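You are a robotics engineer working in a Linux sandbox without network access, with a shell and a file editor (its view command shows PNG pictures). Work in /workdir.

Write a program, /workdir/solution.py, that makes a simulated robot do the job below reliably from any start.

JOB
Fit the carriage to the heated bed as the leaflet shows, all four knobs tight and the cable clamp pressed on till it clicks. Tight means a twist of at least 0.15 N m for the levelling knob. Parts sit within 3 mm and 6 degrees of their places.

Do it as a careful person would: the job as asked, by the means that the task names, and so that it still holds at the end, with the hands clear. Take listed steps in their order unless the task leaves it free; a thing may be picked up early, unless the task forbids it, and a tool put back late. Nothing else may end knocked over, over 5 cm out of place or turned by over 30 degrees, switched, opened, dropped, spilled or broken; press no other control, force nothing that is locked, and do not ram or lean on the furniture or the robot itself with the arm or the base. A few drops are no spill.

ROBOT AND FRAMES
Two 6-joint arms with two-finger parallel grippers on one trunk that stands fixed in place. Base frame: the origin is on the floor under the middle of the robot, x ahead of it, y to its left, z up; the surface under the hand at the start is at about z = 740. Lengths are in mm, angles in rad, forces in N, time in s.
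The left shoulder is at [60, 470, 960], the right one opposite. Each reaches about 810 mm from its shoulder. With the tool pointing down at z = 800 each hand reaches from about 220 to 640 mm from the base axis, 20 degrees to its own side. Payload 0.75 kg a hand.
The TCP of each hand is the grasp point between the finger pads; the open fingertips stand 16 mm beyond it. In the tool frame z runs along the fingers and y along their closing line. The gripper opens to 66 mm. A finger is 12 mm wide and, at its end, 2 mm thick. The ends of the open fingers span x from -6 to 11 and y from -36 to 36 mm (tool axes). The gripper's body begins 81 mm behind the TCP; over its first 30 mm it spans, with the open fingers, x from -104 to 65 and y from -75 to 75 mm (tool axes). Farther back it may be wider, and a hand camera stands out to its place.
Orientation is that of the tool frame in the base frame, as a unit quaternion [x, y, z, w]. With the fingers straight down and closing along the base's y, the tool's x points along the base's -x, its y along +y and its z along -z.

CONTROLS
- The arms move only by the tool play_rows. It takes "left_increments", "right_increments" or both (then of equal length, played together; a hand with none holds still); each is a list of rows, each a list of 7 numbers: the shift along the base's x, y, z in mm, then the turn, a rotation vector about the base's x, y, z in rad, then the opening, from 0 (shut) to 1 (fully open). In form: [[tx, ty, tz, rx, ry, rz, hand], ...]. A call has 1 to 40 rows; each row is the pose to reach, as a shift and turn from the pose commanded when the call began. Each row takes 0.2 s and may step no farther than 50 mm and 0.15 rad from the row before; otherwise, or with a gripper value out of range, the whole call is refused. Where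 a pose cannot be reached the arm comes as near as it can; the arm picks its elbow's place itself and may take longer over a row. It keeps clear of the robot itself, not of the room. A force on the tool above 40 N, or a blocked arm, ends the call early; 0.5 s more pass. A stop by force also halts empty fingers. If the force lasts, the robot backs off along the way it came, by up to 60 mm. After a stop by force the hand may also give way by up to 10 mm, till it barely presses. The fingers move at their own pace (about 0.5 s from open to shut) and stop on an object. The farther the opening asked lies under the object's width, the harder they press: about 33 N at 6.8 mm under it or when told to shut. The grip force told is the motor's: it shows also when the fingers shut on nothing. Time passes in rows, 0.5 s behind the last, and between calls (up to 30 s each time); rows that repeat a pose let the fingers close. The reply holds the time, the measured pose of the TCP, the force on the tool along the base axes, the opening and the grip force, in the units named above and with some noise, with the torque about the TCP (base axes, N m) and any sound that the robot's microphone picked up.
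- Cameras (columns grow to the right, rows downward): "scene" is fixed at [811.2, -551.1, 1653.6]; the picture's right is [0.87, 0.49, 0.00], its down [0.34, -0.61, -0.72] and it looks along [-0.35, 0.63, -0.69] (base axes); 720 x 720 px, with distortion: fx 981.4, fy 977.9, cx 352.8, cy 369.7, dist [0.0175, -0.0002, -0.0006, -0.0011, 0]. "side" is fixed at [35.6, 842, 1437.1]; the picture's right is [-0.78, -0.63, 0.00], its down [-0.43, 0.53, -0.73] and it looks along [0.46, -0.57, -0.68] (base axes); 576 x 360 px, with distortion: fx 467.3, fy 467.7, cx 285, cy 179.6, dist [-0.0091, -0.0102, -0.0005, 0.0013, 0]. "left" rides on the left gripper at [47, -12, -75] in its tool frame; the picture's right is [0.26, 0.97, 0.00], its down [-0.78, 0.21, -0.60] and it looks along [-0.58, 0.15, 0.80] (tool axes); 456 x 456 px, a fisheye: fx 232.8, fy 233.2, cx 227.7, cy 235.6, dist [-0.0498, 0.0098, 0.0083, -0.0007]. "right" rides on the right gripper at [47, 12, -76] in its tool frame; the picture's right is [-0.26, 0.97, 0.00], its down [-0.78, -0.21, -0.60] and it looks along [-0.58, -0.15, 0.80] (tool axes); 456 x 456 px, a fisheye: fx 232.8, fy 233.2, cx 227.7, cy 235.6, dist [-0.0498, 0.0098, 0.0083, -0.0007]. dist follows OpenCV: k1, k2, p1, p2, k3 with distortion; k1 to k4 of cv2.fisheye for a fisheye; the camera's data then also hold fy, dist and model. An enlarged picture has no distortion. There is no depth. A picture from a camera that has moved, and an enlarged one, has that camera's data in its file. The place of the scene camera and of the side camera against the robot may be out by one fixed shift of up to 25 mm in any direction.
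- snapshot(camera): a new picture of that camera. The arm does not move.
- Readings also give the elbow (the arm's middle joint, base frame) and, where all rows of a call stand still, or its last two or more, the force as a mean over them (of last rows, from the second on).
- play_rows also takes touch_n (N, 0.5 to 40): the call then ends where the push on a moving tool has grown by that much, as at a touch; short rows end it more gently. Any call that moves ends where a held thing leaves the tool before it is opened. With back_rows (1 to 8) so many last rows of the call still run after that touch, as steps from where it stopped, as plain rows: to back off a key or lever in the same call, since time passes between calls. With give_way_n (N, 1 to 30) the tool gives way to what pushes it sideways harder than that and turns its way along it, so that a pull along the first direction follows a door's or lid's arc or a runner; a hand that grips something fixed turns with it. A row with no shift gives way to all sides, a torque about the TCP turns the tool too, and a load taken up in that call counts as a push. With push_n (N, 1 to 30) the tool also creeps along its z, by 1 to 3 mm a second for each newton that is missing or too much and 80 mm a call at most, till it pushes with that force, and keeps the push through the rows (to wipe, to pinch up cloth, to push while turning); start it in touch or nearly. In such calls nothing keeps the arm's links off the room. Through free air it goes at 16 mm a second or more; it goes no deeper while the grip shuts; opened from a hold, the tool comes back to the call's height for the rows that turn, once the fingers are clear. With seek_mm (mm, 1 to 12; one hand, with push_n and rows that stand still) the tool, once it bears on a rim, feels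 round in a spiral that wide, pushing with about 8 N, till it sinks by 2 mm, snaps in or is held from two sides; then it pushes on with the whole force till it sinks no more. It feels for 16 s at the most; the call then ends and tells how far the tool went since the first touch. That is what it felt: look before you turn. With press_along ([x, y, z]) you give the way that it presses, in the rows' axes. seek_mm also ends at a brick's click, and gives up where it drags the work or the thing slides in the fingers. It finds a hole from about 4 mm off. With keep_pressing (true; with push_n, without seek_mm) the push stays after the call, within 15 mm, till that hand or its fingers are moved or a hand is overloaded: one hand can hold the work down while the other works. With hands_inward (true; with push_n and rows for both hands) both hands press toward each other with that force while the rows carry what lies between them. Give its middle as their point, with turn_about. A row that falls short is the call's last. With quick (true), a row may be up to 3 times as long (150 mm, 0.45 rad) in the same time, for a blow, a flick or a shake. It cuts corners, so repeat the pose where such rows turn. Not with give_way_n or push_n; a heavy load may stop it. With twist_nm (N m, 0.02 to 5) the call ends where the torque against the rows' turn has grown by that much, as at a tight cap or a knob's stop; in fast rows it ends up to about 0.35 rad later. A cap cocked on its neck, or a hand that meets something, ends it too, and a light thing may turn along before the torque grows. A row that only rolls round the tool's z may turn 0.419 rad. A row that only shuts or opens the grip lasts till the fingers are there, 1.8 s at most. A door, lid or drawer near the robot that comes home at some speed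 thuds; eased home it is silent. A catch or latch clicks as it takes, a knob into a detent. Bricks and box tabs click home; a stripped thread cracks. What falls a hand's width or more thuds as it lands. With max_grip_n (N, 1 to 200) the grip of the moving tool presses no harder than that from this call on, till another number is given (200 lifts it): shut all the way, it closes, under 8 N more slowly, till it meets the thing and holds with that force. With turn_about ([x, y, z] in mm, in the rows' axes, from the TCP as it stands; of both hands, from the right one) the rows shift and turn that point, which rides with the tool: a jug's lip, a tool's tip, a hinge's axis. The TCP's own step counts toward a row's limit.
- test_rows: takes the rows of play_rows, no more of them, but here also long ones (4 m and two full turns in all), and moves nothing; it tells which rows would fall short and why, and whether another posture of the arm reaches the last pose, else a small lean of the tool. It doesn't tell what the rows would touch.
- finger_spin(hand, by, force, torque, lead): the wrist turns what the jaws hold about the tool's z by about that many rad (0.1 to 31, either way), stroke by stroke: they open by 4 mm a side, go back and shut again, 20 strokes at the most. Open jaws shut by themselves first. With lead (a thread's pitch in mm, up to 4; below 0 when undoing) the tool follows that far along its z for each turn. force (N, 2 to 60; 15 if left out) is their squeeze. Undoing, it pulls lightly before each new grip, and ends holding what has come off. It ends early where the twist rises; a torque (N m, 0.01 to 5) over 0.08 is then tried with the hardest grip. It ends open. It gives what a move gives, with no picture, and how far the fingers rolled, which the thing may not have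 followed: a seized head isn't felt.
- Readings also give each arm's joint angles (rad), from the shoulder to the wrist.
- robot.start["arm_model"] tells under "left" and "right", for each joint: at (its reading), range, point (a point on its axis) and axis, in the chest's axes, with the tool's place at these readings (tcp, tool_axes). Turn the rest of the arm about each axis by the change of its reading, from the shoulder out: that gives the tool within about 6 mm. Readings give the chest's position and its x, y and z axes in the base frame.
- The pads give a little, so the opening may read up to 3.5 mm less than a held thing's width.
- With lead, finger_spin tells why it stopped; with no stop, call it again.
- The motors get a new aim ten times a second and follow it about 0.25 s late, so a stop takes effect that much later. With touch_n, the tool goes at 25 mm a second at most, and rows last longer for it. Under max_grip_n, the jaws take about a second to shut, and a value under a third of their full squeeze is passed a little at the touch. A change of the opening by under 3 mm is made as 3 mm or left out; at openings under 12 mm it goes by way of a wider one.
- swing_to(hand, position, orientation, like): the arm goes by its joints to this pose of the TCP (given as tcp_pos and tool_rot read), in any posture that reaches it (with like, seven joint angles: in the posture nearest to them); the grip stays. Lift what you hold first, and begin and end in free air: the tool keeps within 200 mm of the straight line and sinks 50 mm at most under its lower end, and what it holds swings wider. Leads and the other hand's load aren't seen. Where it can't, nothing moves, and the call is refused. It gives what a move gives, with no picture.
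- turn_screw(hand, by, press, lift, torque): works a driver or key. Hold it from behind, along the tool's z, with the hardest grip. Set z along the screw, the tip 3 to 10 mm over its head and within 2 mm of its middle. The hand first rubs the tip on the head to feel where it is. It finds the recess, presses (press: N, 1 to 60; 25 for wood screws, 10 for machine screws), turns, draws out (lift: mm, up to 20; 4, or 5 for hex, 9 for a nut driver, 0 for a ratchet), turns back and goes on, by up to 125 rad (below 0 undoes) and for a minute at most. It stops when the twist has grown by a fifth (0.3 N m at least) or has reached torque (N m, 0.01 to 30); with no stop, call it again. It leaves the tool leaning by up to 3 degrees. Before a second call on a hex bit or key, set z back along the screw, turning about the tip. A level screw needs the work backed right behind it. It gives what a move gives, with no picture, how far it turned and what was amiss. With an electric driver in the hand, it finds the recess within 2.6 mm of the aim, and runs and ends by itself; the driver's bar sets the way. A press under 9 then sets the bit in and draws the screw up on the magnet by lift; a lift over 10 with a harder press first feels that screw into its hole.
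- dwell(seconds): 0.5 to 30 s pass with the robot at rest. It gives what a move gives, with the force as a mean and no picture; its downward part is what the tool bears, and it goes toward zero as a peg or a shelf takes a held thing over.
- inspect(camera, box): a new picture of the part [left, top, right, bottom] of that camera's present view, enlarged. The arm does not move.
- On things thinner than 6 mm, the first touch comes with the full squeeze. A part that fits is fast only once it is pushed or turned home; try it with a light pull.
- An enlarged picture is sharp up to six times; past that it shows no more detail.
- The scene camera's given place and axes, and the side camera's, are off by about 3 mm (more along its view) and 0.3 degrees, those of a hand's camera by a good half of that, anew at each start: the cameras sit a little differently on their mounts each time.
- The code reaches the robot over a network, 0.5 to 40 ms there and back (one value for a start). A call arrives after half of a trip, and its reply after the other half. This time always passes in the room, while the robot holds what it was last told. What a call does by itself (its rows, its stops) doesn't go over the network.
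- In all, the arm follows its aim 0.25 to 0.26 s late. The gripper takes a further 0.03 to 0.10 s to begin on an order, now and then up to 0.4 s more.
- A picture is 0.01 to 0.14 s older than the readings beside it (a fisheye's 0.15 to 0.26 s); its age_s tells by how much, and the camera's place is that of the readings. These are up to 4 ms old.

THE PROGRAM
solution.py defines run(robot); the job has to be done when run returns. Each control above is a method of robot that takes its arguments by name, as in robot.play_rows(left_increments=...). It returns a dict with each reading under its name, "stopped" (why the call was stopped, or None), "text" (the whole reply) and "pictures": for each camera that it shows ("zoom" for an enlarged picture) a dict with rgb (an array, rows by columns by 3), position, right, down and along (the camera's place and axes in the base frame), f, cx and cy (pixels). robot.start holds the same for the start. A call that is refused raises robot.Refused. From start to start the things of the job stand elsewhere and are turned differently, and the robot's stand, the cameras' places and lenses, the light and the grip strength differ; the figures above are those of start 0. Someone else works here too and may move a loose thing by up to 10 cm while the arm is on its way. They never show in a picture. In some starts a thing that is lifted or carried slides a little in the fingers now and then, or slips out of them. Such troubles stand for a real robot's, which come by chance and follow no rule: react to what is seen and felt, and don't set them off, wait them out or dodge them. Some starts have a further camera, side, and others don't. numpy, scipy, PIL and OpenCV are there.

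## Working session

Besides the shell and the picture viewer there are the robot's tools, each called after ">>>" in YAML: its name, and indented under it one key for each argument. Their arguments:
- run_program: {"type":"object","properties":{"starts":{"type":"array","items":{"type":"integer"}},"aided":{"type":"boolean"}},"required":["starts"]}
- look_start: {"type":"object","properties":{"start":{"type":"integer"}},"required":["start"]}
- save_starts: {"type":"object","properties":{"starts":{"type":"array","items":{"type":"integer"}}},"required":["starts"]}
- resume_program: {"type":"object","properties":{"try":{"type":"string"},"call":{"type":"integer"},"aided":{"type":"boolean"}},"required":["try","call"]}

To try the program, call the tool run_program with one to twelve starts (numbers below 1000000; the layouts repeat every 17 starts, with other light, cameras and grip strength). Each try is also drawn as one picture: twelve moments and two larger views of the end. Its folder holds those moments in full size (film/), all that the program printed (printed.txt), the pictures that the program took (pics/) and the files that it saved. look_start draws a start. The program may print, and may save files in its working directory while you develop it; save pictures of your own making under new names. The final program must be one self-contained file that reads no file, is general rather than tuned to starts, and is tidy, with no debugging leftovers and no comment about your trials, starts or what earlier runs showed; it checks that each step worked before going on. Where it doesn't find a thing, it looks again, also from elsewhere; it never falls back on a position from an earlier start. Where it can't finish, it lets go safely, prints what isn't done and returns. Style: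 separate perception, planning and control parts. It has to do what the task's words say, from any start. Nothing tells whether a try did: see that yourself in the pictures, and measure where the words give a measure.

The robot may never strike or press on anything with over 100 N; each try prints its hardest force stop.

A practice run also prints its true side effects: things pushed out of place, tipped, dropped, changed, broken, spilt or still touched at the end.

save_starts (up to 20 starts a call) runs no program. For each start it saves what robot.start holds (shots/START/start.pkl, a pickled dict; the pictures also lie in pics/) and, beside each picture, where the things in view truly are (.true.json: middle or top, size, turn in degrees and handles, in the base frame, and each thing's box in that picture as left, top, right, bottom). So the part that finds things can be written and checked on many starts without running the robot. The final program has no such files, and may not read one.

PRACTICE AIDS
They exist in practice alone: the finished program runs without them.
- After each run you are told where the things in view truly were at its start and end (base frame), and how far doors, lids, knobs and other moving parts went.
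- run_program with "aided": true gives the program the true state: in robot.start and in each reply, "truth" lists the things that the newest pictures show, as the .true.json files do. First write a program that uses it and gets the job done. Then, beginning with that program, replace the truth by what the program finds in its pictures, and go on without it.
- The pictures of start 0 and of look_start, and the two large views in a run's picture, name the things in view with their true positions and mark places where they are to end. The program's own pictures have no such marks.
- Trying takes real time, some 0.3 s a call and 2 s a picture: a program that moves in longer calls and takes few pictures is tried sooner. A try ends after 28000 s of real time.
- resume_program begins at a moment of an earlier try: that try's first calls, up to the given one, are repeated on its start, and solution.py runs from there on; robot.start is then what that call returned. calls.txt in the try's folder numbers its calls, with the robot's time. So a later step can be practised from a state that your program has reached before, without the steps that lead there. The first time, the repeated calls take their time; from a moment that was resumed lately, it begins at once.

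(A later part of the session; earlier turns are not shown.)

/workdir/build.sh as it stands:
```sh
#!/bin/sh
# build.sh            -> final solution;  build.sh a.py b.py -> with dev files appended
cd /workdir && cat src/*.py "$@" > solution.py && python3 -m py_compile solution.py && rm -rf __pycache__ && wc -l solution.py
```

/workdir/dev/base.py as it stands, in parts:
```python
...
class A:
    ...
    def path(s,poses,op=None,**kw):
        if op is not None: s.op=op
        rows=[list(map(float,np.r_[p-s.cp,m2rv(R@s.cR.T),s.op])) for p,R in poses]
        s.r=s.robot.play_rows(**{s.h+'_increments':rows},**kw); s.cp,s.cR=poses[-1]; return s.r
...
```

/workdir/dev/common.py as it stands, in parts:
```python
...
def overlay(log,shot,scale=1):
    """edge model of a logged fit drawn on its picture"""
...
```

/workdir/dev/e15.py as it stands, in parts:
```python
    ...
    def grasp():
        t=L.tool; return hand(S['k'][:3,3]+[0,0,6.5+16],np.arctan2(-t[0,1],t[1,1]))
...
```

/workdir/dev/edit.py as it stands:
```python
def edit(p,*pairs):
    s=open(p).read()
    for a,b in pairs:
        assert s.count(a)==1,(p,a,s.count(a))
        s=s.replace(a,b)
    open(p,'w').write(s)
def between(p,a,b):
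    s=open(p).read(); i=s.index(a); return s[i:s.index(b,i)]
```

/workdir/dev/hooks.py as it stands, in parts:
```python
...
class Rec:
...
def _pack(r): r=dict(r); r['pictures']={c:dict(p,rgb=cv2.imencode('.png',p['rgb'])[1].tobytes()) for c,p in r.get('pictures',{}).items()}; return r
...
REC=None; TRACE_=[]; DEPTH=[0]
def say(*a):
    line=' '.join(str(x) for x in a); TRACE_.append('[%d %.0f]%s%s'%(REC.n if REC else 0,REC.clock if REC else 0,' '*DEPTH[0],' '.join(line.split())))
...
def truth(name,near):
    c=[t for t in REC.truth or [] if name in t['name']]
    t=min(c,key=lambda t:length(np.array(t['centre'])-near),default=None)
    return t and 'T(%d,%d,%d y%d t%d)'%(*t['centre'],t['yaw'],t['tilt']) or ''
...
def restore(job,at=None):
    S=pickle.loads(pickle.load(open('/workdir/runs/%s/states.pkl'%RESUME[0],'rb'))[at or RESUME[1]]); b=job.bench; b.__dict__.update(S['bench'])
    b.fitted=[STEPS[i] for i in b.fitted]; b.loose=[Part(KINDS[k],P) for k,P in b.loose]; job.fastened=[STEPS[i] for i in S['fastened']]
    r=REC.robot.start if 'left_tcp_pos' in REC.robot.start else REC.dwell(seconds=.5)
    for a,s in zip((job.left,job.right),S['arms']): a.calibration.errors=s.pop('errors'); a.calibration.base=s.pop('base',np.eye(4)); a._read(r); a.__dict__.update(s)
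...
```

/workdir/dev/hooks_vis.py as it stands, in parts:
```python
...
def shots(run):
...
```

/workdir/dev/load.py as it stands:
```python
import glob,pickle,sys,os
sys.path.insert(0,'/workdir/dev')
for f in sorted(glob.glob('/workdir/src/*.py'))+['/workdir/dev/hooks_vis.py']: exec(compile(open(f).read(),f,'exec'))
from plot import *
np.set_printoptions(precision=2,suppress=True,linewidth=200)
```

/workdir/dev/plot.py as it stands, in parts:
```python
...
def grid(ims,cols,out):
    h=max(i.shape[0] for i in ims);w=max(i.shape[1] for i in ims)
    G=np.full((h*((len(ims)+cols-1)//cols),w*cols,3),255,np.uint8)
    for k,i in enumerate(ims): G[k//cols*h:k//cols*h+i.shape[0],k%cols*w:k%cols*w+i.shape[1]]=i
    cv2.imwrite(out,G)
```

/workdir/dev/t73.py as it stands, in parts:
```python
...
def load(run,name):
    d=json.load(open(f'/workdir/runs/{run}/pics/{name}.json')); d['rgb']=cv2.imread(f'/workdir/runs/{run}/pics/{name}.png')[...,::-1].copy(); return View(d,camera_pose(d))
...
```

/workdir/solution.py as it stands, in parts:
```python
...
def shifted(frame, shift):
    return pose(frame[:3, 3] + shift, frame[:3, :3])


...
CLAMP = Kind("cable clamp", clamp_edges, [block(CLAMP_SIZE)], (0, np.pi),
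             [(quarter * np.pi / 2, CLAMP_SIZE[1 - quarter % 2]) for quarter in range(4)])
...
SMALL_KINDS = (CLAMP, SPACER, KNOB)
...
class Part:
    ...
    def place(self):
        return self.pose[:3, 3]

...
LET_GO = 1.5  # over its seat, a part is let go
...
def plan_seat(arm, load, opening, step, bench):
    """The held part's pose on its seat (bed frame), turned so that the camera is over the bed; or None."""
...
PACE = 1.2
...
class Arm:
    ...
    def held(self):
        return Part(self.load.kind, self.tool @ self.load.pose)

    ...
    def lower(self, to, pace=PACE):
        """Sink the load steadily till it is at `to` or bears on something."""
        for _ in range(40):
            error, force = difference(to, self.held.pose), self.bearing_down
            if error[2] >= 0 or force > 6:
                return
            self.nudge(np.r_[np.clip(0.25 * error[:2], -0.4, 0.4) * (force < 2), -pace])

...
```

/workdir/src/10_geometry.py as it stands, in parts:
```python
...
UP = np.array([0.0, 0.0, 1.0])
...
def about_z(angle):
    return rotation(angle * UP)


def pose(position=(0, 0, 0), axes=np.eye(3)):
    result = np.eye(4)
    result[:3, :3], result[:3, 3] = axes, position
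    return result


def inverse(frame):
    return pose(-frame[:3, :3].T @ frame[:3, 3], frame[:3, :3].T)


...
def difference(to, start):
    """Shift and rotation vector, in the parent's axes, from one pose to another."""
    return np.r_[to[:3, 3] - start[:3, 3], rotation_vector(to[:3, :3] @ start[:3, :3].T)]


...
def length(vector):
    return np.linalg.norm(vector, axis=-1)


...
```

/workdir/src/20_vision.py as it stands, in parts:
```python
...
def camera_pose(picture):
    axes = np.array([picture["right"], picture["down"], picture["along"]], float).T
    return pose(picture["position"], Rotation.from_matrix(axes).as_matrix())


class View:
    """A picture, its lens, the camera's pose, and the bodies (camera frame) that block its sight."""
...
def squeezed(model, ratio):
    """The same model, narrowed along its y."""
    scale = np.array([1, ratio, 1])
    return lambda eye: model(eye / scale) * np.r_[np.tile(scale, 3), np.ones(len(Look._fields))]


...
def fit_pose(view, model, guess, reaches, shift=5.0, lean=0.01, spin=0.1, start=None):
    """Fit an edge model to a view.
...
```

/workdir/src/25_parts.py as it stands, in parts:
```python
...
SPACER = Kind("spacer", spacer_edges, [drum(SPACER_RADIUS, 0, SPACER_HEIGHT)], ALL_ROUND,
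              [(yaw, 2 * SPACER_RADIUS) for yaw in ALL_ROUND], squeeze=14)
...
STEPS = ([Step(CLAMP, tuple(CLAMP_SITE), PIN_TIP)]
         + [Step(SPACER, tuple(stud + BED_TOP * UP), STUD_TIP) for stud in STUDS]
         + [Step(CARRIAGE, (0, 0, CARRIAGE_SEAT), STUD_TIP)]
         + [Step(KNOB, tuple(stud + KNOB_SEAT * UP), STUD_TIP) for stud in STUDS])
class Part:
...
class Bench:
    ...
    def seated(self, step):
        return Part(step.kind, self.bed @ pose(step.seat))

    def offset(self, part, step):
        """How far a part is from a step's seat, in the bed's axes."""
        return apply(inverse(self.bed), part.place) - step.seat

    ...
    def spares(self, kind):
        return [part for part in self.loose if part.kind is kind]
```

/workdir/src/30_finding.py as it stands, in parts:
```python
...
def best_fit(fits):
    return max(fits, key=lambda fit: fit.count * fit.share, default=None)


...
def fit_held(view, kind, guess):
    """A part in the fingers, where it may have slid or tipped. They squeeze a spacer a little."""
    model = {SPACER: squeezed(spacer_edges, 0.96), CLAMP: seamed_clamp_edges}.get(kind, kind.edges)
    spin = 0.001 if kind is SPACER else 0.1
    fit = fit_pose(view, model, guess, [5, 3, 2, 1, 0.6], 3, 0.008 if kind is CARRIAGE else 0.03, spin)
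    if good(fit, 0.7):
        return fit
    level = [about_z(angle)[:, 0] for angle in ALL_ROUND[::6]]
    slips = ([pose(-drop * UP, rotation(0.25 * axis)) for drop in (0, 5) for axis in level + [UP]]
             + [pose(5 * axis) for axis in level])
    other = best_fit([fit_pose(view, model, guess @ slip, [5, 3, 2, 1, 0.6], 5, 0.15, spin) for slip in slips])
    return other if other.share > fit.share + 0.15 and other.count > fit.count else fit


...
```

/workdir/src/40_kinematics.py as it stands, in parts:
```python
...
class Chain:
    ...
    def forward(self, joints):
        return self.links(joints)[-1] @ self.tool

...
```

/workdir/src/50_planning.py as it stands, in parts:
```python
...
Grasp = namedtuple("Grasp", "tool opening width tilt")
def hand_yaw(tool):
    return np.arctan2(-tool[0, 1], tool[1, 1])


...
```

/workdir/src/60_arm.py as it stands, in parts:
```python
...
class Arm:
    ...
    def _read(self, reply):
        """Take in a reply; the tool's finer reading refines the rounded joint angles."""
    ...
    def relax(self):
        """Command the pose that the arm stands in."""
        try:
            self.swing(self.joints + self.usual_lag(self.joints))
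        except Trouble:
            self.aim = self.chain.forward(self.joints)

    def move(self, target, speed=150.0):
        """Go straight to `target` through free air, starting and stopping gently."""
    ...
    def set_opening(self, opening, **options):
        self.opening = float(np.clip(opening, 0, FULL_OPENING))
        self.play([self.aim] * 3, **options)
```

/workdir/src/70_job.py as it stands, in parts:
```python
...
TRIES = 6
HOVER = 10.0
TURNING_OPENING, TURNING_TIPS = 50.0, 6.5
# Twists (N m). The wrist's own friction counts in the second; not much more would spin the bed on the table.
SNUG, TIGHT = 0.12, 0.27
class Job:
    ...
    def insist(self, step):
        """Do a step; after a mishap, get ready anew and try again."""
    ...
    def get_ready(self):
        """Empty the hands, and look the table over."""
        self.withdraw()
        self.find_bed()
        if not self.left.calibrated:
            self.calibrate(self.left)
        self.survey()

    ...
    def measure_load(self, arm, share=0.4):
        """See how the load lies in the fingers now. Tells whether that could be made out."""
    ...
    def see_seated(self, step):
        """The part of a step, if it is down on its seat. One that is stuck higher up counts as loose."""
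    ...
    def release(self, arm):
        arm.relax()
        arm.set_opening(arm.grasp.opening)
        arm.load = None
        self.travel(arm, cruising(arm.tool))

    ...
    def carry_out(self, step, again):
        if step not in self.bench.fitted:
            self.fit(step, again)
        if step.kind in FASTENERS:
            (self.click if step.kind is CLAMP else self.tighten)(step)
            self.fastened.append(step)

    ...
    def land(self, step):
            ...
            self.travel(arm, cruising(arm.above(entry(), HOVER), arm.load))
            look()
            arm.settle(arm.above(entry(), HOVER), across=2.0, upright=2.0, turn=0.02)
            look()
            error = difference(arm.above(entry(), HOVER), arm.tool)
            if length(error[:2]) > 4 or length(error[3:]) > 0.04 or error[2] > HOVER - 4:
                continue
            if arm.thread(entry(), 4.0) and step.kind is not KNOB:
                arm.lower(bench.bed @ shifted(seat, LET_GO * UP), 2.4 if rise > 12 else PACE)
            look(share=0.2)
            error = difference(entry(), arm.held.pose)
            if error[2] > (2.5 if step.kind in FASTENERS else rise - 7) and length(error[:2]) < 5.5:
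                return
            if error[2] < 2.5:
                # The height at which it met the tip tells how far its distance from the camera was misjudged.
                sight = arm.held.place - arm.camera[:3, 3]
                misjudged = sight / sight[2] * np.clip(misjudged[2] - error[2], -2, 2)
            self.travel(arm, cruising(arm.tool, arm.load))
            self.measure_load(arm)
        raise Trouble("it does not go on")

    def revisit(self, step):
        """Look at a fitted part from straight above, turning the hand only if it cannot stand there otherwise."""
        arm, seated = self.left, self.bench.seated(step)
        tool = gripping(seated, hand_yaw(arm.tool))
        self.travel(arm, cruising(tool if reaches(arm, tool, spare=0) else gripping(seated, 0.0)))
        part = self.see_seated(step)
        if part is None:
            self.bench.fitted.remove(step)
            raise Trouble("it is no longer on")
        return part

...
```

View /workdir/v/a.png

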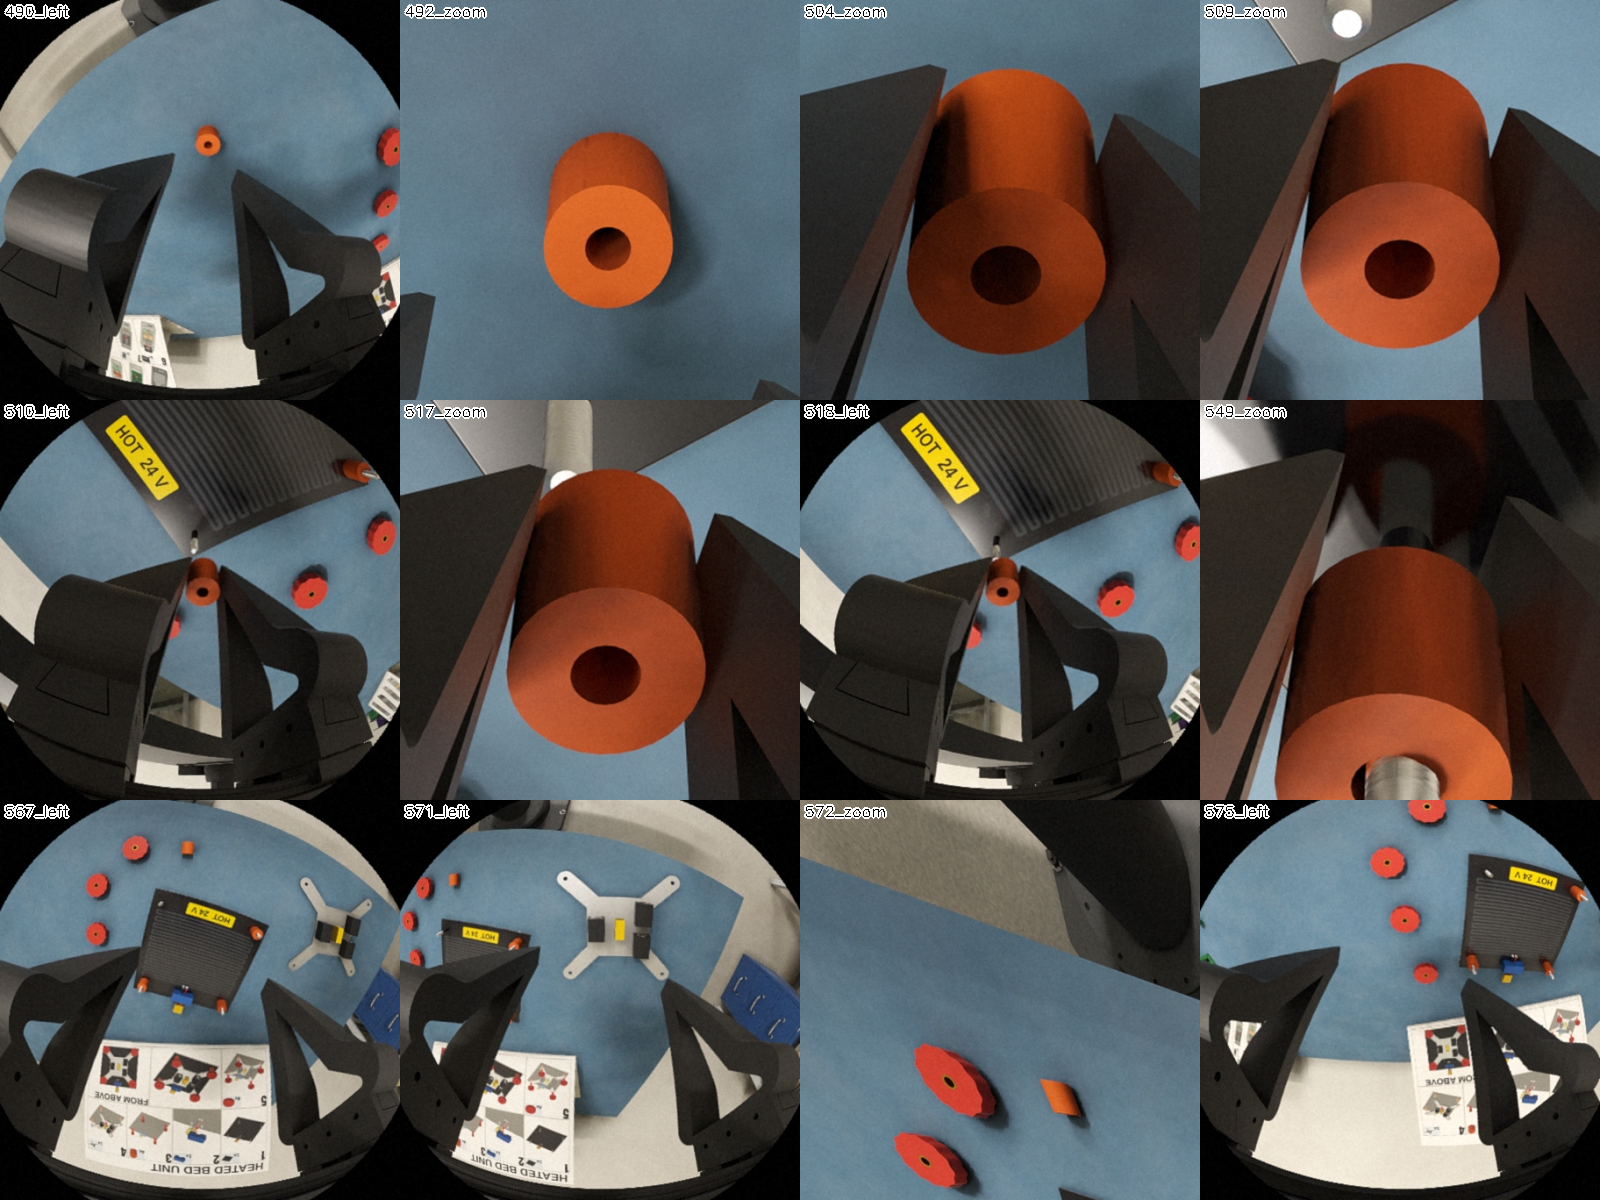

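```bash
cd /workdir && cat src/50_planning.py; python3 - <<'E'
import json,numpy as np
for n in (517,549): print(json.load(open(f'/workdir/runs/044_start120/pics/{n}_zoom.json')))
E
```

```text
# =============================================================================
# Planning: where the hand goes
# =============================================================================

CRUISE = 60.0  # over the table, for whatever travels
ROOM = 8.0  # that the hand likes to have round it
LET_GO = 1.5  # over its seat, a part is let go
STROKE = 2.75  # of the roll joint, either way

Grasp = namedtuple("Grasp", "tool opening width tilt")


def hand_yaw(tool):
    return np.arctan2(-tool[0, 1], tool[1, 1])


def cruising(tool, load=None):
    """The pose over `tool` at which the fingers and their load pass above everything."""
    points = np.array([[0, 0, FINGERTIP]]) if load is None else load.points
    return shifted(tool, (TABLE + CRUISE - apply(tool, points)[:, 2].min()) * UP)


def clearance(tool, opening, bodies):
    points = apply(tool, hand_points(opening))
    return gap(points, bodies), points[:, 2].min() - TABLE


def crowding(tool, opening, bodies):
    """What it costs to come so close to the bodies; no price is enough for touching them or the table."""
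    room, floor = clearance(tool, opening, bodies)
    return np.inf if room < 0.5 or floor < -1.5 else (max(0.0, ROOM - room) / ROOM) ** 2


def reaches(arm, tool, spare=3.0):
    """Whether the arm gets to a pose and to the cruising height above it, with some mm to spare."""
    outward = np.r_[(tool[:2, 3] - arm.chain.shoulder[:2]), 0]
    further = shifted(tool, spare * outward / length(outward))
    return all(arm.posture(shifted(further, height * UP)) is not None for height in (CRUISE, 0))


def gripping(part, yaw, tilt=0.0, tips=None):
    """The tool's pose with the middle of its pads on the part."""
    pads = apply(part.pose, ((part.kind.tips if tips is None else tips) + 6) * UP)
    height = FINGERTIP * np.cos(tilt) + 6 * np.sin(tilt) - 6
    return hand(pads + height * UP - 9 * np.sin(tilt) * about_z(yaw)[:, 0], yaw, tilt)


def plan_grasps(arm, part, bench, steepest):
    """The ways to take a part, best first: upright, clear of its neighbours, and with little turning."""
    bodies, options = bench.bodies(but=part), []
    for turn, width in part.kind.grips:
        yaw = yaw_of(part.pose) + turn
        for tilt in np.arange(0, steepest + 0.01, 0.05):
            tool = gripping(part, yaw, tilt)
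            if reaches(arm, tool):
                turning = abs(wrapped(yaw - hand_yaw(arm.tool)))
                for play, price in ((10, 0),) if part.kind is CARRIAGE else ((15, 0), (9, 0.3)):
                    cost = tilt + price + 0.08 * turning + crowding(tool, width + play, bodies)
                    options.append((cost, Grasp(tool, width + play, width, tilt)))
                break
    return [grasp for cost, grasp in sorted(options, key=lambda option: option[0]) if np.isfinite(cost)]


def plan_seat(arm, load, opening, step, bench):
    """The held part's pose on its seat (bed frame), turned so that the camera is over the bed; or None."""
    bodies, options = bench.bodies(), []
    for turn in step.kind.turns:
        seat = pose(step.seat, about_z(turn))
        tool = bench.bed @ seat @ inverse(load.pose)
        outward = tool[:3, 0] @ bench.bed[:3, :2] @ seat[:2, 3] / (length(seat[:2, 3]) + 1)
        if outward < 0.35 and reaches(arm, tool) and abs(arm.posture(tool)[5]) < STROKE:
            options.append((0.3 * outward + crowding(shifted(tool, LET_GO * UP), opening, bodies), seat))
    cost, seat = min(options, key=lambda option: option[0], default=(np.inf, None))
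    return seat if np.isfinite(cost) else None


def plan_fetch(arm, part, step, bench):
    """A grasp with which the part can also be fitted, or None. What leans has to be laid flat first."""
    if lean_of(part.pose) > LEANING:
        return None
    for grasp in plan_grasps(arm, part, bench, 0.45 if part.kind in (SPACER, KNOB) else 0.3)[:6]:
        load = Part(part.kind, inverse(grasp.tool) @ part.pose)
        if plan_seat(arm, load, grasp.opening, step, bench) is not None:
            return grasp
    return None


def plan_spot(arm, builder, load, opening, bench):
    """A free place near the hand where its load can stand, and be taken from straight above by the builder."""
    here, bodies, spots = arm.tool @ load.pose, bench.bodies(), []
    for x in np.arange(290, 560, 15):
        for y in np.arange(-110, 590, 15):
            part = Part(load.kind, standing([x, y], yaw_of(here)))
            room = gap(part.points, bodies)
            if room > 8 and part.points[:, 0].min() > 275:
                spots.append((length(part.place - here[:3, 3]) + 10 * max(0.0, 40 - room), part))
    for _, part in sorted(spots, key=lambda spot: spot[0]):
        if reaches(builder, gripping(part, 0.0), spare=12):
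            for turn in (0, 0.4, -0.4, 0.8, -0.8):
                spot = part.pose @ pose(axes=about_z(turn))
                tool = spot @ inverse(load.pose)
                lift = max(0.0, 1 - clearance(tool, opening, [])[1]) * UP
                if reaches(arm, tool) and crowding(shifted(tool, lift), opening, bodies) < 0.1:
                    return shifted(spot, lift)
    return None


def plan_route(arm, target, load, bench):
    """Waypoints: up to the cruising height, across, and down. The hand turns well away from the leaflet."""
    first, last = (max(tool, cruising(tool, load), key=lambda way: way[2, 3]) for tool in (arm.tool, target))
    for back in (0, 50, 100, 150):
        ends = [shifted(tool, [min(0.0, max(-back, 400 - tool[0, 3])), 0, 0]) for tool in (first, last)]
        way = arm.straight_way(*ends, np.linspace(0, 1, 14))
        rooms = [gap(apply(tool, hand_points(FULL_OPENING)), bench.leaflet) for tool in way]
        if min(rooms) >= min(rooms[0] - 3, rooms[-1] - 3, 25):
            break
    route = [arm.tool, first, *ends, last, target]
    return [tool for before, tool in zip(route, route[1:]) if length(difference(tool, before) * LEVER) > 4]


def plan_stroke(arm, knob, opening, tips, bodies):
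    """The longest range of the roll joint over which the open hand stays clear round a knob."""
    joints = arm.posture(gripping(knob, 0.0, tips=tips))
    if joints is None:
        return None
    best = run = []
    for roll in np.linspace(-STROKE, STROKE, 23):
        free = clearance(arm.calibration.tool(np.r_[joints[:5], roll]), opening, bodies)[0] > 0
        run = run + [roll] if free else []
        best = max(best, run, key=len)
    return (best[0], best[-1]) if len(best) > 4 else None


def plan_sights(arm, view, bed, count):
    """Poses that show the bed well, in postures as unlike one another as can be."""
    marks = bed_edges(UP)[::12, POINT]
    options = []
    for x in np.arange(290, bed[0, 3] + 61, 70):
        for y in bed[1, 3] + np.arange(-320, 241, 80):
            for z, yaw, tilt in ((z, yaw, tilt) for z in (130, 210) for yaw in ALL_ROUND[::2] for tilt in (0, 0.4)):
                tool = hand([x, y, TABLE + z], yaw, tilt)
                placed = inverse(tool @ arm.calibration.mount) @ bed
                if length(placed[:3, 3]) < 430 and view.shows(apply(placed, marks)).mean() > 0.6:
                    joints = arm.posture(tool)
                    if joints is not None and abs(joints[5]) < STROKE:
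                        options.append((joints * [1, 1, 1, 1, 1, 0.6], length(placed[:3, 3]), tool))
    chosen = []
    for _ in range(min(count, len(options))):
        taken = [arm.joints * [1, 1, 1, 1, 1, 0.6]] + [option[0] for option in chosen]
        chosen.append(max(options, key=lambda option: length(option[0] - taken).min() / option[1]))
    return [tool for joints, _, tool in sorted(chosen, key=lambda option: option[0][5])]


{'position': [460.9, 273.2, 878.6], 'right': [0.8435, -0.5371, -0.0033], 'down': [-0.3873, -0.6125, 0.689], 'along': [-0.3721, -0.58, -0.7247], 'f': 1336.2, 'cx': 214.0, 'cy': 406.1, 'age_s': 0.189}
{'position': [460.4, 274.1, 832.4], 'right': [0.8425, -0.5382, -0.0225], 'down': [-0.3787, -0.6215, 0.6858], 'along': [-0.3831, -0.5692, -0.7274], 'f': 1340.7, 'cx': 207.7, 'cy': 388.6, 'age_s': 0.178}
```

```bash
cd /workdir && python3 - <<'E'
import glob,re
# after each spacer 'lower': where it ended and how far the load had slid
rows=[]
for d in sorted(glob.glob('runs/0[34]*')):
    try: t=open(d+'/trace.txt').read()
    except: continue
    if int(d[5:8])<33: continue
    for part in t.split('=====')[1:]:
        if 'spacer' not in part.split('\n')[0]: continue
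        for m in re.finditer(r'thread \d+ end \[([^\]]*)\](?: at entry \[([^\]]*)\])?\n(?:\[[^\]]*\] +lower (\d+) end \[([^\]]*)\]\n)?\[(\d+)[^\]]*\] +held ([\d.]+)/(\d+) \[([^\]]*)\]',part):
            th=list(map(float,m[1].split())); lo=list(map(float,m[4].split())) if m[4] else None; h=list(map(float,m[8].split()))
            rows.append((d[5:],m[5],th,m[2],m[3],lo,float(m[6]),h))
print(len(rows))
for r in rows:
    if r[5] is None or r[5][2]<-1.5 or abs(r[7][2])>3.4: print(r[0],r[1],'entry',r[3],'thread',[r[2][i] for i in (0,1,2,6)],'lower',r[4],r[5] and [r[5][i] for i in (0,1,2,3,4,6)],'held',r[6],r[7][:5])
E
```

```text
92
033_start45 361 entry -0.76 0.22 -0.21 0.89 thread [-0.7, 0.18, 0.4, 5.72] lower None None held 0.57 [0.03, -0.03, 0.1, 0.08, 0.02]
035_start48 477 entry None thread [-0.64, 0.06, -0.27, 5.02] lower None None held 0.82 [-0.01, 0.04, 0.05, 0.19, 0.2]
035_start67 237 entry 0.06 0.22 0.08 0.4  thread [0.13, -0.03, 0.82, 5.23] lower None None held 0.6 [0.49, -0.4, 1.58, 1.0, 1.79]
035_start67 266 entry None thread [-0.74, -0.08, -1.29, 5.06] lower None None held 0.62 [0.01, 0.03, -0.01, 0.08, -0.06]
035_start67 495 entry -0.02 -0.46 0.06 0.99 thread [0.46, 0.05, 4.15, 0.17] lower 7 [-0.27, 0.69, -15.05, 0.3, 0.15, 6.0] held 0.7 [0.58, 0.64, 1.74, -0.79, 0.15]
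040_start56 277 entry None thread [-0.41, -0.06, -0.66, 4.1] lower None None held 0.67 [-0.57, 0.43, 1.4, -0.21, -0.87]
040_start62 305 entry  0.05 0.02 0.14 -0.01 thread [1.33, -0.83, 4.42, -0.71] lower 12 [-0.53, 0.38, 0.16, -0.14, -0.14, -0.33] held 0.49 [-1.3, 1.48, 3.41, -0.64, -0.98]
040_start65 279 entry  0.04 -0.27 0.15 -0.44 thread [-0.08, -0.56, 4.33, -0.21] lower 9 [-1.5, 0.81, -15.1, 0.67, 0.69, 6.05] held 0.64 [-1.63, 1.32, 3.76, 0.04, -0.31]
040_start65 586 entry  1.24 -1.26 0.19 -1.13 thread [0.18, 0.06, 4.16, 0.69] lower 8 [-0.54, 0.92, -14.41, 0.49, 0.39, 6.91] held 0.74 [0.27, 0.68, 2.9, -0.43, 0.41]
040_start66 357 entry -0.43 0.04 -0.25 0.11 thread [-0.47, 0.02, 0.04, 6.07] lower None None held 0.58 [-0.02, 0.01, -0.0, 0.01, 0.06]
040_start84 261 entry -0.63 -0.06 -0.11 -0.57 thread [-0.3, -0.11, 0.57, 5.93] lower None None held 0.55 [-0.03, -0.02, 0.06, 0.07, 0.14]
040_start84 299 entry None thread [-0.23, -0.0, -0.06, 5.51] lower None None held 0.55 [-0.01, 0.02, -0.04, -0.02, -0.08]
040_start84 330 entry -0.42 -0.03 -0.08 0.68 thread [-0.41, -0.04, -0.03, 4.16] lower None None held 0.55 [0.02, 0.0, 0.05, 0.1, -0.02]
```

```bash
cd /workdir && cat > dev/t78.py <<'E'
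exec(open('/workdir/dev/load.py').read())
import json
def load(run,name):
    d=json.load(open(f'/workdir/runs/{run}/pics/{name}.json')); d['rgb']=cv2.imread(f'/workdir/runs/{run}/pics/{name}.png')[...,::-1].copy(); return View(d,camera_pose(d))
run='044_start120'; D6=np.array([1,1,1,57.3,57.3,57.3]); m=squeezed(spacer_edges,.96)
T=np.c_[[0.26,0.97,0],[-0.78,0.21,-0.6],[-0.58,0.15,0.8]]
C=camera_pose(json.load(open(f'/workdir/runs/{run}/pics/518_left.json'))); t=C@inverse(pose([47,-12,-75],Rotation.from_matrix(T).as_matrix()))
v=load(run,'517_zoom')
f=best_fit([fit_pose(v,m,pose(t[:3,3]-[0,0,20]+d,about_z(hand_yaw(t))),[5,3,2,1,.6],5,.05,.001) for d in np.r_[np.zeros((1,3)),4*np.eye(3),-4*np.eye(3)]]); f=fit_held(v,SPACER,f.pose)
print(f.share,f.count,f.pose[:3,3]); ims=[overlay(v,m,f.pose,1)]
j=json.load(open(f'/workdir/runs/{run}/pics/549_zoom.json')); j0=json.load(open(f'/workdir/runs/{run}/pics/517_zoom.json'))
w=load(run,'549_zoom'); G=w.pose@inverse(v.pose)@f.pose
g=fit_held(w,SPACER,G); print('fit_held',g.share,g.count,difference(g.pose,G)*D6); ims.append(overlay(w,m,g.pose,1))
for up in (0,5,10,15):
    g=fit_pose(w,m,G@pose(up*UP),[5,3,2,1,.6],5,.15,.001); print(up,g.share,g.count,difference(g.pose,G)*D6,g.pose[:3,3])
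    if up==10: ims.append(overlay(w,m,g.pose,1))
grid(ims,3,'/workdir/v/a.png')
E
python3 dev/t78.py; ls runs/041*/; cat runs/041*/trace.txt | cut -c1-170 | tail -50
```

```text
0.8 88 [430.74 223.21 791.  ]
fit_held 0.1743119266055046 19 [ 3.77  7.87 11.83 -3.05  2.22  0.01]
0 0.1926605504587156 21 [ 1.69  8.44 11.74 -0.89  8.   -0.2 ] [430.62 233.82 756.29]
5 0.1559633027522936 17 [-2.52  3.08  6.77 -4.83 15.87 -0.49] [426.42 228.46 751.31]
10 0.6666666666666666 54 [ 0.64  1.3  16.14 -2.31  0.72  0.04] [429.58 226.68 760.68]
15 0.6666666666666666 54 [ 0.67  1.34 16.22 -2.34  0.74  0.04] [429.6  226.72 760.76]
calls.txt
film
film.png
pics
printed.txt
solution.pycat: 'runs/041*/trace.txt': No such file or directory
```

View /workdir/v/a.png

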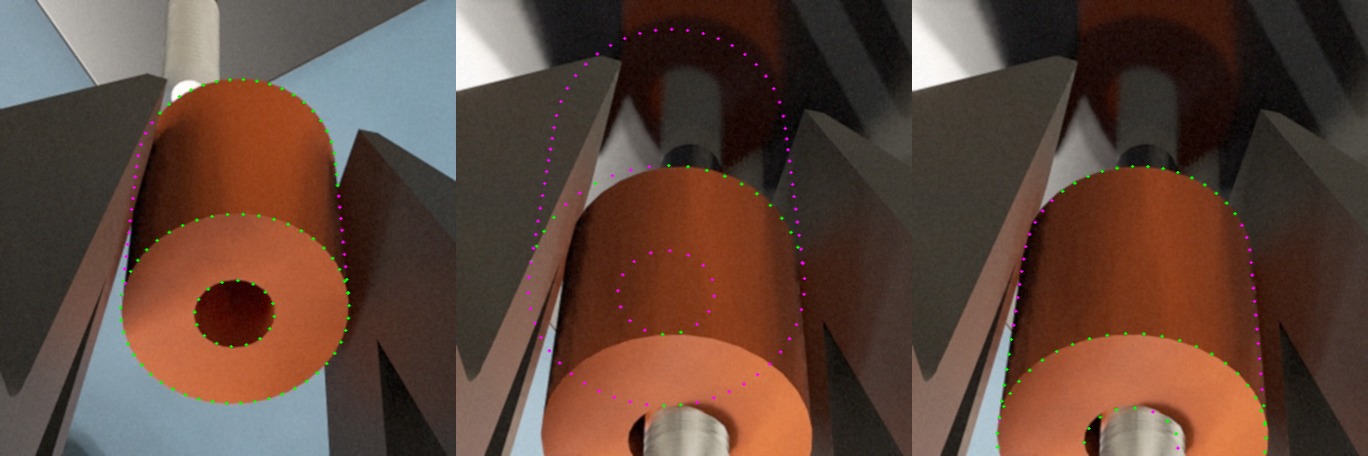

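```bash
cd /workdir && cat > /tmp/ed.py <<'E'
import sys; sys.path.insert(0,'/workdir/dev')
from edit import edit
edit('/workdir/src/30_finding.py',
('''             + [pose(5 * axis) for axis in level])
''','''             + [pose(5 * axis) for axis in level] + [pose(rise * UP) for rise in (5, 10, 15)])
'''))
edit('/workdir/src/70_job.py',
('''HOVER = 10.0
''','''HOVER = 10.0
PAST_THREAD = 12.0  # over its seat, a spacer has passed the end of the stud's thread
'''),
('''                arm.lower(bench.bed @ shifted(seat, LET_GO * UP), 2.4 if rise > 12 else PACE)
''','''                self.slide_down(arm, bench.bed @ seat)
'''),
('''                return
            if error[2] < 2.5:
''','''                return
            if error[2] > 10 and plan_seat(arm, arm.load, arm.grasp.opening, step, bench) is None:
                # It has slid too far up in the fingers; on the stud it cannot fall over while it is gripped anew.
                return
            if error[2] < 2.5:
'''),
('''    def revisit(self, step):
''','''    def slide_down(self, arm, seat):
        """Lower a threaded load to its seat. A spacer that catches may slide in the fingers unfelt, so watch it."""
        pace = PACE if arm.load.kind is CLAMP else 2 * PACE
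        if arm.load.kind is SPACER:
            arm.lower(shifted(seat, PAST_THREAD * UP), pace)
            self.measure_load(arm)
            if arm.held.place[2] - seat[2, 3] > PAST_THREAD + 2:
                return
        arm.lower(shifted(seat, LET_GO * UP), pace)

    def revisit(self, step):
'''))
E
python3 /tmp/ed.py; python3 dev/t78.py | head -2
cat > dev/t79.py <<'E'
exec(open('/workdir/dev/common.py').read())
from multiprocessing import Pool
D6=np.array([1,1,1,57.3,57.3,57.3]); K={k.name:k for k in SMALL_KINDS}
A=[s for s in pickle.load(open('/tmp/shots.pkl','rb')) if s['tag']=='held' and s['fit'][1]<.72 and s['kind']!='cable clamp']
def view(s): return View(dict(s['pic'],rgb=cv2.imdecode(np.frombuffer(s['pic']['rgb'],np.uint8),1)),s['P'],s['B'])
def job(i):
    s=A[i]; f=fit_held(view(s),K[s['kind']],s['guess']); return difference(f.pose,s['fit'][0])*D6,f.share
R=Pool(2).map(job,range(len(A))); print(len(A))
for s,(d,sh) in zip(A,R):
    if abs(d).max()>1: print(s['run'],s['call'],s['kind'],d,'%.2f %.2f'%(s['fit'][1],sh))
E
time python3 dev/t79.py; grep -n -B3 -A8 -E '^(50[0-9]) .*inspect' runs/044_start120/calls.txt | tail -30; sed -n '/development hooks/,$p' runs/041*/solution.py | tail -30; tail -25 runs/041*/solution.py
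```

```text
0.8 88 [430.74 223.21 791.  ]
fit_held 0.6666666666666666 54 [ 0.64  1.3  16.14 -2.31  0.72  0.04]
416
502-502 624.0 s play_rows
503-503 624.9 s play_rows
504-504 625.9 s dwell
505:505 625.9 s inspect
506-506 628.1 s play_rows
507-507 630.0 s play_rows
508-508 631.5 s play_rows
509-509 632.4 s play_rows
510-510 633.4 s play_rows
511-511 634.3 s play_rows
512-512 635.2 s play_rows
513-513 636.1 s play_rows
def run(robot):
    def show(r): print([(t['centre'],t['tilt']) for t in r['truth'] if 'spacer' in t['name']])
    show(robot.snapshot(camera='left'))
    robot.play_rows(left_increments=[[0,0,0,0,0,0,0.47]]*3)
    show(robot.snapshot(camera='left'))
    robot.dwell(seconds=1)
    show(robot.snapshot(camera='left'))
real	1m0.015s
user	1m51.714s
sys	0m1.080s
```

>>> save_starts:
  starts: [120]

```text
shots/120: start.pkl, pics/000_scene.true.json, pics/000_right.true.json, pics/000_left.true.json, pics/000_side.true.json
```

```bash
cd /workdir && cat > dev/x_snag.py <<'E'
_init=Rec.__init__
def _rec(s,robot):
    _init(s,robot); s.start=pickle.load(open('/workdir/shots/120/start.pkl','rb'))
def _rec0(s,robot):
    s.robot=robot; s.Refused=robot.Refused; s.log=[]; s.n=0; s.truth=None; s.clock=0; s.shots=[]
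    s.start=pickle.load(open('/workdir/shots/120/start.pkl','rb')); pickle.dump(_pack(s.start),open('start.pkl','wb'))
Rec.__init__=_rec0
def snag(job):
    r=REC.dwell(seconds=.5)
    for a in (job.right,job.left): a._read(r); a.aim=a.chain.forward(a.joints)
    a.opening=0; a.relax(); a.set_opening(31); a.move(shifted(a.tool,70*UP),60)
    job.bench.fitted=list(STEPS[:4]); job.fastened=[STEPS[0]]
    job.get_ready(); say('seated?',job.see_seated(STEPS[4]),[(p.kind.name,p.place) for p in job.bench.loose if p.kind is SPACER])
    job.get_ready(); say([(p.kind.name,p.place) for p in job.bench.loose if p.kind is SPACER])
    job.carry_out(STEPS[4],True); say('done',truth('spacer',job.bench.seated(STEPS[4]).place))
    raise Enough
Job.run=snag
E
./build.sh dev/hooks.py dev/x_snag.py
```

```text
1927 solution.py
```

>>> resume_program:
  try: "044_start120"
  call: 505
  aided: true

```text
start 120: the program ran to its end; ended at 867 s after 114 calls; force stops 0; side effects: none; picture: runs/046_start120/film.png
truly, at the start (base frame, mm): heated bed middle [516.0, 291.0, 758.0], turned -94.0 degrees; bed carriage middle [383.0, 510.0, 752.0], turned -76.0 degrees; silicone spacer middle [317.0, 120.0, 749.0], turned -86.0 degrees; silicone spacer middle [304.0, 82.0, 749.0], turned -76.0 degrees; silicone spacer middle [427.0, -25.0, 749.0], turned -109.0 degrees; silicone spacer middle [351.0, -54.0, 749.0], turned -126.0 degrees; cable clamp middle [546.0, -42.0, 747.0], turned -104.0 degrees; levelling knob middle [409.0, 117.0, 747.0], turned -73.0 degrees; levelling knob middle [347.0, 168.0, 747.0], turned -75.0 degrees; levelling knob middle [489.0, 123.0, 747.0], turned -99.0 degrees; levelling knob middle [589.0, 141.0, 747.0], turned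 -68.0 degrees; terminal block middle [370.0, -280.0, 750.0], turned -90.0 degrees; leaflet middle [803.0, 314.0, 873.0], turned -77.0 degrees; plug-in relay middle [370.0, -335.0, 751.0], turned -90.0 degrees
truly, at the end (base frame, mm): heated bed middle [517.0, 290.0, 758.0], turned -94.0 degrees; bed carriage middle [383.0, 510.0, 752.0], turned -76.0 degrees; silicone spacer middle [571.0, 215.0, 752.0], turned -161.0 degrees; silicone spacer middle [438.0, 367.0, 752.0], turned 110.0 degrees; silicone spacer middle [581.0, 357.0, 752.0], turned 19.0 degrees; silicone spacer middle [428.0, 223.0, 752.0], turned 128.0 degrees; cable clamp middle [582.0, 286.0, 750.0], turned -94.0 degrees; levelling knob middle [409.0, 117.0, 747.0], turned -73.0 degrees; levelling knob middle [347.0, 168.0, 747.0], turned -75.0 degrees; levelling knob middle [489.0, 123.0, 747.0], turned -99.0 degrees; levelling knob middle [589.0, 141.0, 747.0], turned -68.0 degrees; plug-in relay middle [370.0, -390.0, 751.0], turned -90.0 degrees; plug-in relay middle [370.0, -335.0, 751.0], turned -90.0 degrees; terminal block middle [370.0, -280.0, 750.0], turned -90.0 degrees; main board middle [490.0, -370.0, 752.0], turned -90.0 degrees; leaflet middle [803.0, 314.0, 873.0], turned -77.0 degrees
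calls 114 real 163 s
```

```bash
cd /workdir && cat runs/046_start120/trace.txt | cut -c1-200 | grep -v -E 'sight|standing knob'
```

```text
[4 632]withdraw
[8 643]calibrate left
[40 715]survey
[48 738]  standing spacer 0.29/30 [365.49 173.11 740.5 ] [10.72 -3.04 0.5 ] T(428,223,752 y128 t0)
[49 738]  standing spacer 0.27/30 [410.38 117.25 741.56] [-8.63 -6.67 1.56] T(428,223,752 y128 t0)
[50 738]  standing spacer 0.32/35 [493.54 123.72 744.21] [-7.87 -8.5 4.21] T(428,223,752 y128 t0)
[51 738]  standing spacer 0.20/22 [604.55 163.41 736.23] [-0.33 10.85 -3.77] T(571,215,752 y-161 t0)
[66 759]  standing spacer 0.29/33 [758.08 335.72 745.44] [-3.08 -6.86 5.44] T(581,357,752 y19 t0)
[71 772]  standing spacer 0.19/21 [768.84 401.35 737.15] [-4.05 4.59 -2.85] T(581,357,752 y19 t0)
[78 788]known riage(385,519) knob(354,175) knob(417,125) knob(498,133) knob(597,153) leaflet 744
[78 788]see_seated
[81 795] bed True 0.98/625 [-0.68 -0.28 1.46 -0.24 -0.07 -0.13]
[82 795] standing spacer 0.90/98 [434.8 231.77 745.88] [-0.04 -0.16 -0.27] T(428,223,752 y128 t0)
[82 795]seated? <<run_path>.Part object at 0x7f46247ebe30> []
[82 795]withdraw
[85 800]bed True 0.98/295 [ 1.18 1.22 -2.17 0.24 -0.35 0.17]
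[85 800]survey
[110 860]known riage(385,519) knob(354,175) knob(417,125) knob(498,133) knob(597,153) leaflet 745
[110 860][]
[110 860]===== again 4 spacer T(517,290,758 y-94 t0)
[110 860] see_seated
[113 867]  bed True 0.97/625 [-1.21 -1.33 2.36 -0.27 0.4 -0.16]
[114 867]  standing spacer 0.92/100 [434.82 231.7 745.82] [-0.01 -0.11 -0.61] T(428,223,752 y128 t0)
[114 867]done T(428,223,752 y128 t0)
```

```bash
cd /workdir && ls -d runs/041*; cat runs/041*/printed.txt | cut -c1-300; tail -7 runs/041*/calls.txt; grep -n -E '=====|lower|thread|TROUBLE' runs/040_start65/trace.txt | sed -n 1,30p | cut -c1-170; cat dev/x_drop.py | head -30
```

```text
runs/041_start65
[([287.0, 135.0, 749.0], 0), ([546.0, 193.0, 769.0], 0), ([366.0, 1.0, 749.0], 0), ([307.0, 86.0, 749.0], 0)]
[([287.0, 135.0, 749.0], 0), ([546.0, 193.0, 769.0], 0), ([366.0, 1.0, 749.0], 0), ([307.0, 86.0, 749.0], 0)]
[([287.0, 135.0, 749.0], 0), ([546.0, 193.0, 769.0], 0), ([366.0, 1.0, 749.0], 0), ([307.0, 86.0, 749.0], 0)]
279 381.4 s inspect
280 381.7 s snapshot
281 381.7 s snapshot
282 383.1 s play_rows
283 383.1 s snapshot
284 384.7 s dwell
285 384.7 s snapshot
24:[58 115]===== 0 cable clamp T(488,266,758 y-91 t0)
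46:[132 226]    lower 12 end [-0.93 -1.1 -0.91 -0.31 0.09 -0.32 6.01]
59:[191 298]  thread 21 end [ 1.12 -0.52 4.98 1.56 -1.2 0.57 0.32] at entry [-1.16 0.79 0.52 -0.94]
60:[193 300]  lower 2 end [ 0.98 -0.28 0.12 1.54 -1.23 0.58 1.17]
81:[222 324]===== 1 spacer T(487,266,758 y-91 t0)
96:[268 372]  thread 14 end [-0.08 -0.56 4.33 0.25 0.16 0.03 -0.21] at entry [ 0.04 -0.27 0.15 -0.44]
97:[277 380]  lower 9 end [ -1.5 0.81 -15.1 0.67 0.69 -0.05 6.05]
101:[283 384]  TROUBLE in land it cannot be fitted as it is held
104:[298 400]  lower 13 end [ 0.48 0.38 -1.9 0.09 0.1 -0.05 6.35]
109:[314 430]===== again 1 spacer T(486,267,758 y-91 t0)
124:[378 494]  thread 20 end [ 1.18 -0.84 4.7 -0.04 -0.76 0.14 -1.81] at entry [-0.56 0.01 0.13 1.31]
125:[389 505]  lower 11 end [ 0.64 -0.15 0.09 -0.36 -1.31 0.16 -2.28]
132:[398 511]===== 2 spacer T(487,267,758 y-91 t0)
145:[446 567]  thread 15 end [ 1.86 -0.51 4.6 -0.03 -0.81 -0.54 -0.64] at entry [ 0.25 0.13 -0.54 0.42]
146:[457 578]  lower 11 end [ 0.36 -0.3 0.35 -0.21 -1.26 -0.73 -1.72]
153:[466 584]===== 3 spacer T(487,267,758 y-91 t0)
166:[510 650]  thread 14 end [ 0.82 -0.76 4.24 0.65 -0.66 -0.31 -0.54] at entry [-0.12 0.09 -0.39 0.11]
167:[521 661]  lower 11 end [ 0.74 -0.05 0.08 0.5 -0.93 -0.35 -0.65]
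174:[530 667]===== 4 spacer T(487,267,758 y-91 t0)
188:[576 723]  thread 14 end [0.18 0.06 4.16 0.27 0.12 0.18 0.69] at entry [ 1.24 -1.26 0.19 -1.13]
189:[584 731]  lower 8 end [ -0.54 0.92 -14.41 0.49 0.39 0.17 6.91]
198:[617 756]  thread 14 end [ 1.09 -1.1 4.77 -0.19 0.02 -0.25 0.61] at entry [ 0.08 -0.37 -0.27 1.11]
199:[630 769]  lower 13 end [ 0.3 -0.43 -0.05 -0.52 -0.27 -0.18 6.42]
206:[639 776]===== 5 carriage T(487,267,758 y-91 t0)
219:[688 847]  thread 15 end [ 1.18 -0.4 4.85 -0.04 -0.47 0.11 -2.04] at entry [ 0.86 -0.14 0.01 -2.97]
220:[692 850]  lower 4 end [-0.23 0.15 0.13 -0.01 -0.19 -0.13 -1.62]
227:[701 857]===== 6 knob T(488,266,758 y-91 t0)
240:[745 904]  thread 20 end [ 0.15 -0.3 4.76 -0.11 0.2 -0.62 2.21] at entry [ 0.21 0.12 -0.61 -0.69]
285:[819 1017]===== 7 knob T(486,267,758 y-92 t0)
299:[862 1066]  thread 13 end [ 2.08 -0.46 5.38 -0.09 -0.17 -0.17 -0.47] at entry [-0.27 -0. -0.08 0.7 ]
# practice only: let the carried part go at a given distance from its seat
def _drop_setup(dist,kind=None):
    old=Arm.play; done=[]
    def play(s,aims,**o):
        if s.load is not None and s.load.kind is (kind or CARRIAGE) and not done:
            for i,a in enumerate(aims):
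                if length((a@s.load.pose)[:2,3]-SEAT[0])<dist:
                    done.append(1); 
                    if i: old(s,aims[:i])
                    s.opening=s.grasp.opening; old(s,aims[i:i+3]); say('DROPPED at',s.held.place); s.opening=0; old(s,[s.aim]*3); s.relax(); return False
        return old(s,aims,**o)
    Arm.play=play
SEAT=[None]
wrap(Job,'carry_out',lambda j,step,again:SEAT.__setitem__(0,j.bench.seated(step).place[:2]))
```

```bash
cd /workdir && cat > dev/x_snag.py <<'E'
RESUME=('040_start65',277); MAX_TROUBLE=6; STOP_AFTER=4
def snag(job):
    restore(job,222); a=job.left; step=STEPS[1]
    r=REC.dwell(seconds=.5); a._read(r); a.aim=a.chain.forward(a.joints); a.opening=0
    log,shots=pickle.load(open('/workdir/runs/040_start65/log.pkl','rb'))
    s=[s for s in shots if s['tag']=='held' and s['n']==279][0]
    part=min(job.bench.spares(SPACER),key=lambda p:length(job.bench.offset(p,step))); job.bench.loose.remove(part)
    a.load=Part(SPACER,inverse(a.tool)@s['guess']); a.grasp=Grasp(a.tool,31,16,0)
    job.measure_load(a); say('height',job.bench.offset(a.held,step))
    job.release(a); say('seated?',job.see_seated(step))
    job.get_ready(); job.carry_out(step,True)
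    for step in STEPS[2:]: job.insist(step)
Job.run=snag
E
./build.sh dev/hooks.py dev/x_snag.py
```

```text
1923 solution.py
```

>>> resume_program:
  try: "040_start65"
  call: 277
  aided: true

```text
start 65: the program ran to its end; ended at 444 s after 44 calls; force stops 0; side effects: none; picture: runs/047_start65/film.png
truly, at the start (base frame, mm): heated bed middle [488.0, 266.0, 758.0], turned -91.0 degrees; bed carriage middle [434.0, 550.0, 752.0], turned -108.0 degrees; silicone spacer middle [287.0, 135.0, 749.0], turned -95.0 degrees; silicone spacer middle [393.0, 145.0, 749.0], turned -102.0 degrees; silicone spacer middle [366.0, 1.0, 749.0], turned -59.0 degrees; silicone spacer middle [307.0, 86.0, 749.0], turned -109.0 degrees; cable clamp middle [530.0, -53.0, 747.0], turned -113.0 degrees; levelling knob middle [345.0, 156.0, 747.0], turned -77.0 degrees; levelling knob middle [419.0, 15.0, 747.0], turned -90.0 degrees; levelling knob middle [426.0, 94.0, 747.0], turned -105.0 degrees; levelling knob middle [533.0, 9.0, 747.0], turned -102.0 degrees; terminal block middle [370.0, -280.0, 750.0], turned -90.0 degrees; plug-in relay middle [370.0, -335.0, 751.0], turned -90.0 degrees; plug-in relay middle [370.0, -390.0, 751.0], turned -90.0 degrees; main board middle [490.0, -370.0, 752.0], turned -90.0 degrees; leaflet middle [749.0, 371.0, 873.0], turned -77.0 degrees
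truly, at the end (base frame, mm): heated bed middle [488.0, 266.0, 758.0], turned -91.0 degrees; bed carriage middle [434.0, 550.0, 752.0], turned -108.0 degrees; silicone spacer middle [287.0, 135.0, 749.0], turned -95.0 degrees; silicone spacer middle [545.0, 193.0, 753.0], turned -132.0 degrees; silicone spacer middle [366.0, 1.0, 749.0], turned -59.0 degrees; silicone spacer middle [307.0, 86.0, 749.0], turned -109.0 degrees; cable clamp middle [553.0, 265.0, 750.0], turned -91.0 degrees; levelling knob middle [345.0, 156.0, 747.0], turned -77.0 degrees; levelling knob middle [419.0, 15.0, 747.0], turned -90.0 degrees; levelling knob middle [426.0, 94.0, 747.0], turned -105.0 degrees; levelling knob middle [533.0, 9.0, 747.0], turned -102.0 degrees; plug-in relay middle [370.0, -390.0, 751.0], turned -90.0 degrees; plug-in relay middle [370.0, -335.0, 751.0], turned -90.0 degrees; terminal block middle [370.0, -280.0, 750.0], turned -90.0 degrees; main board middle [490.0, -370.0, 752.0], turned -90.0 degrees; controller casing middle [490.0, -530.0, 769.0], turned -90.0 degrees
Stopped: the fingers did not take it
Not done: spacer not fitted, spacer not fitted, spacer not fitted, spacer not fitted, carriage not fitted, knob not fitted, knob not fitted, knob not fitted, knob not fitted
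calls 321 real 42 s
```

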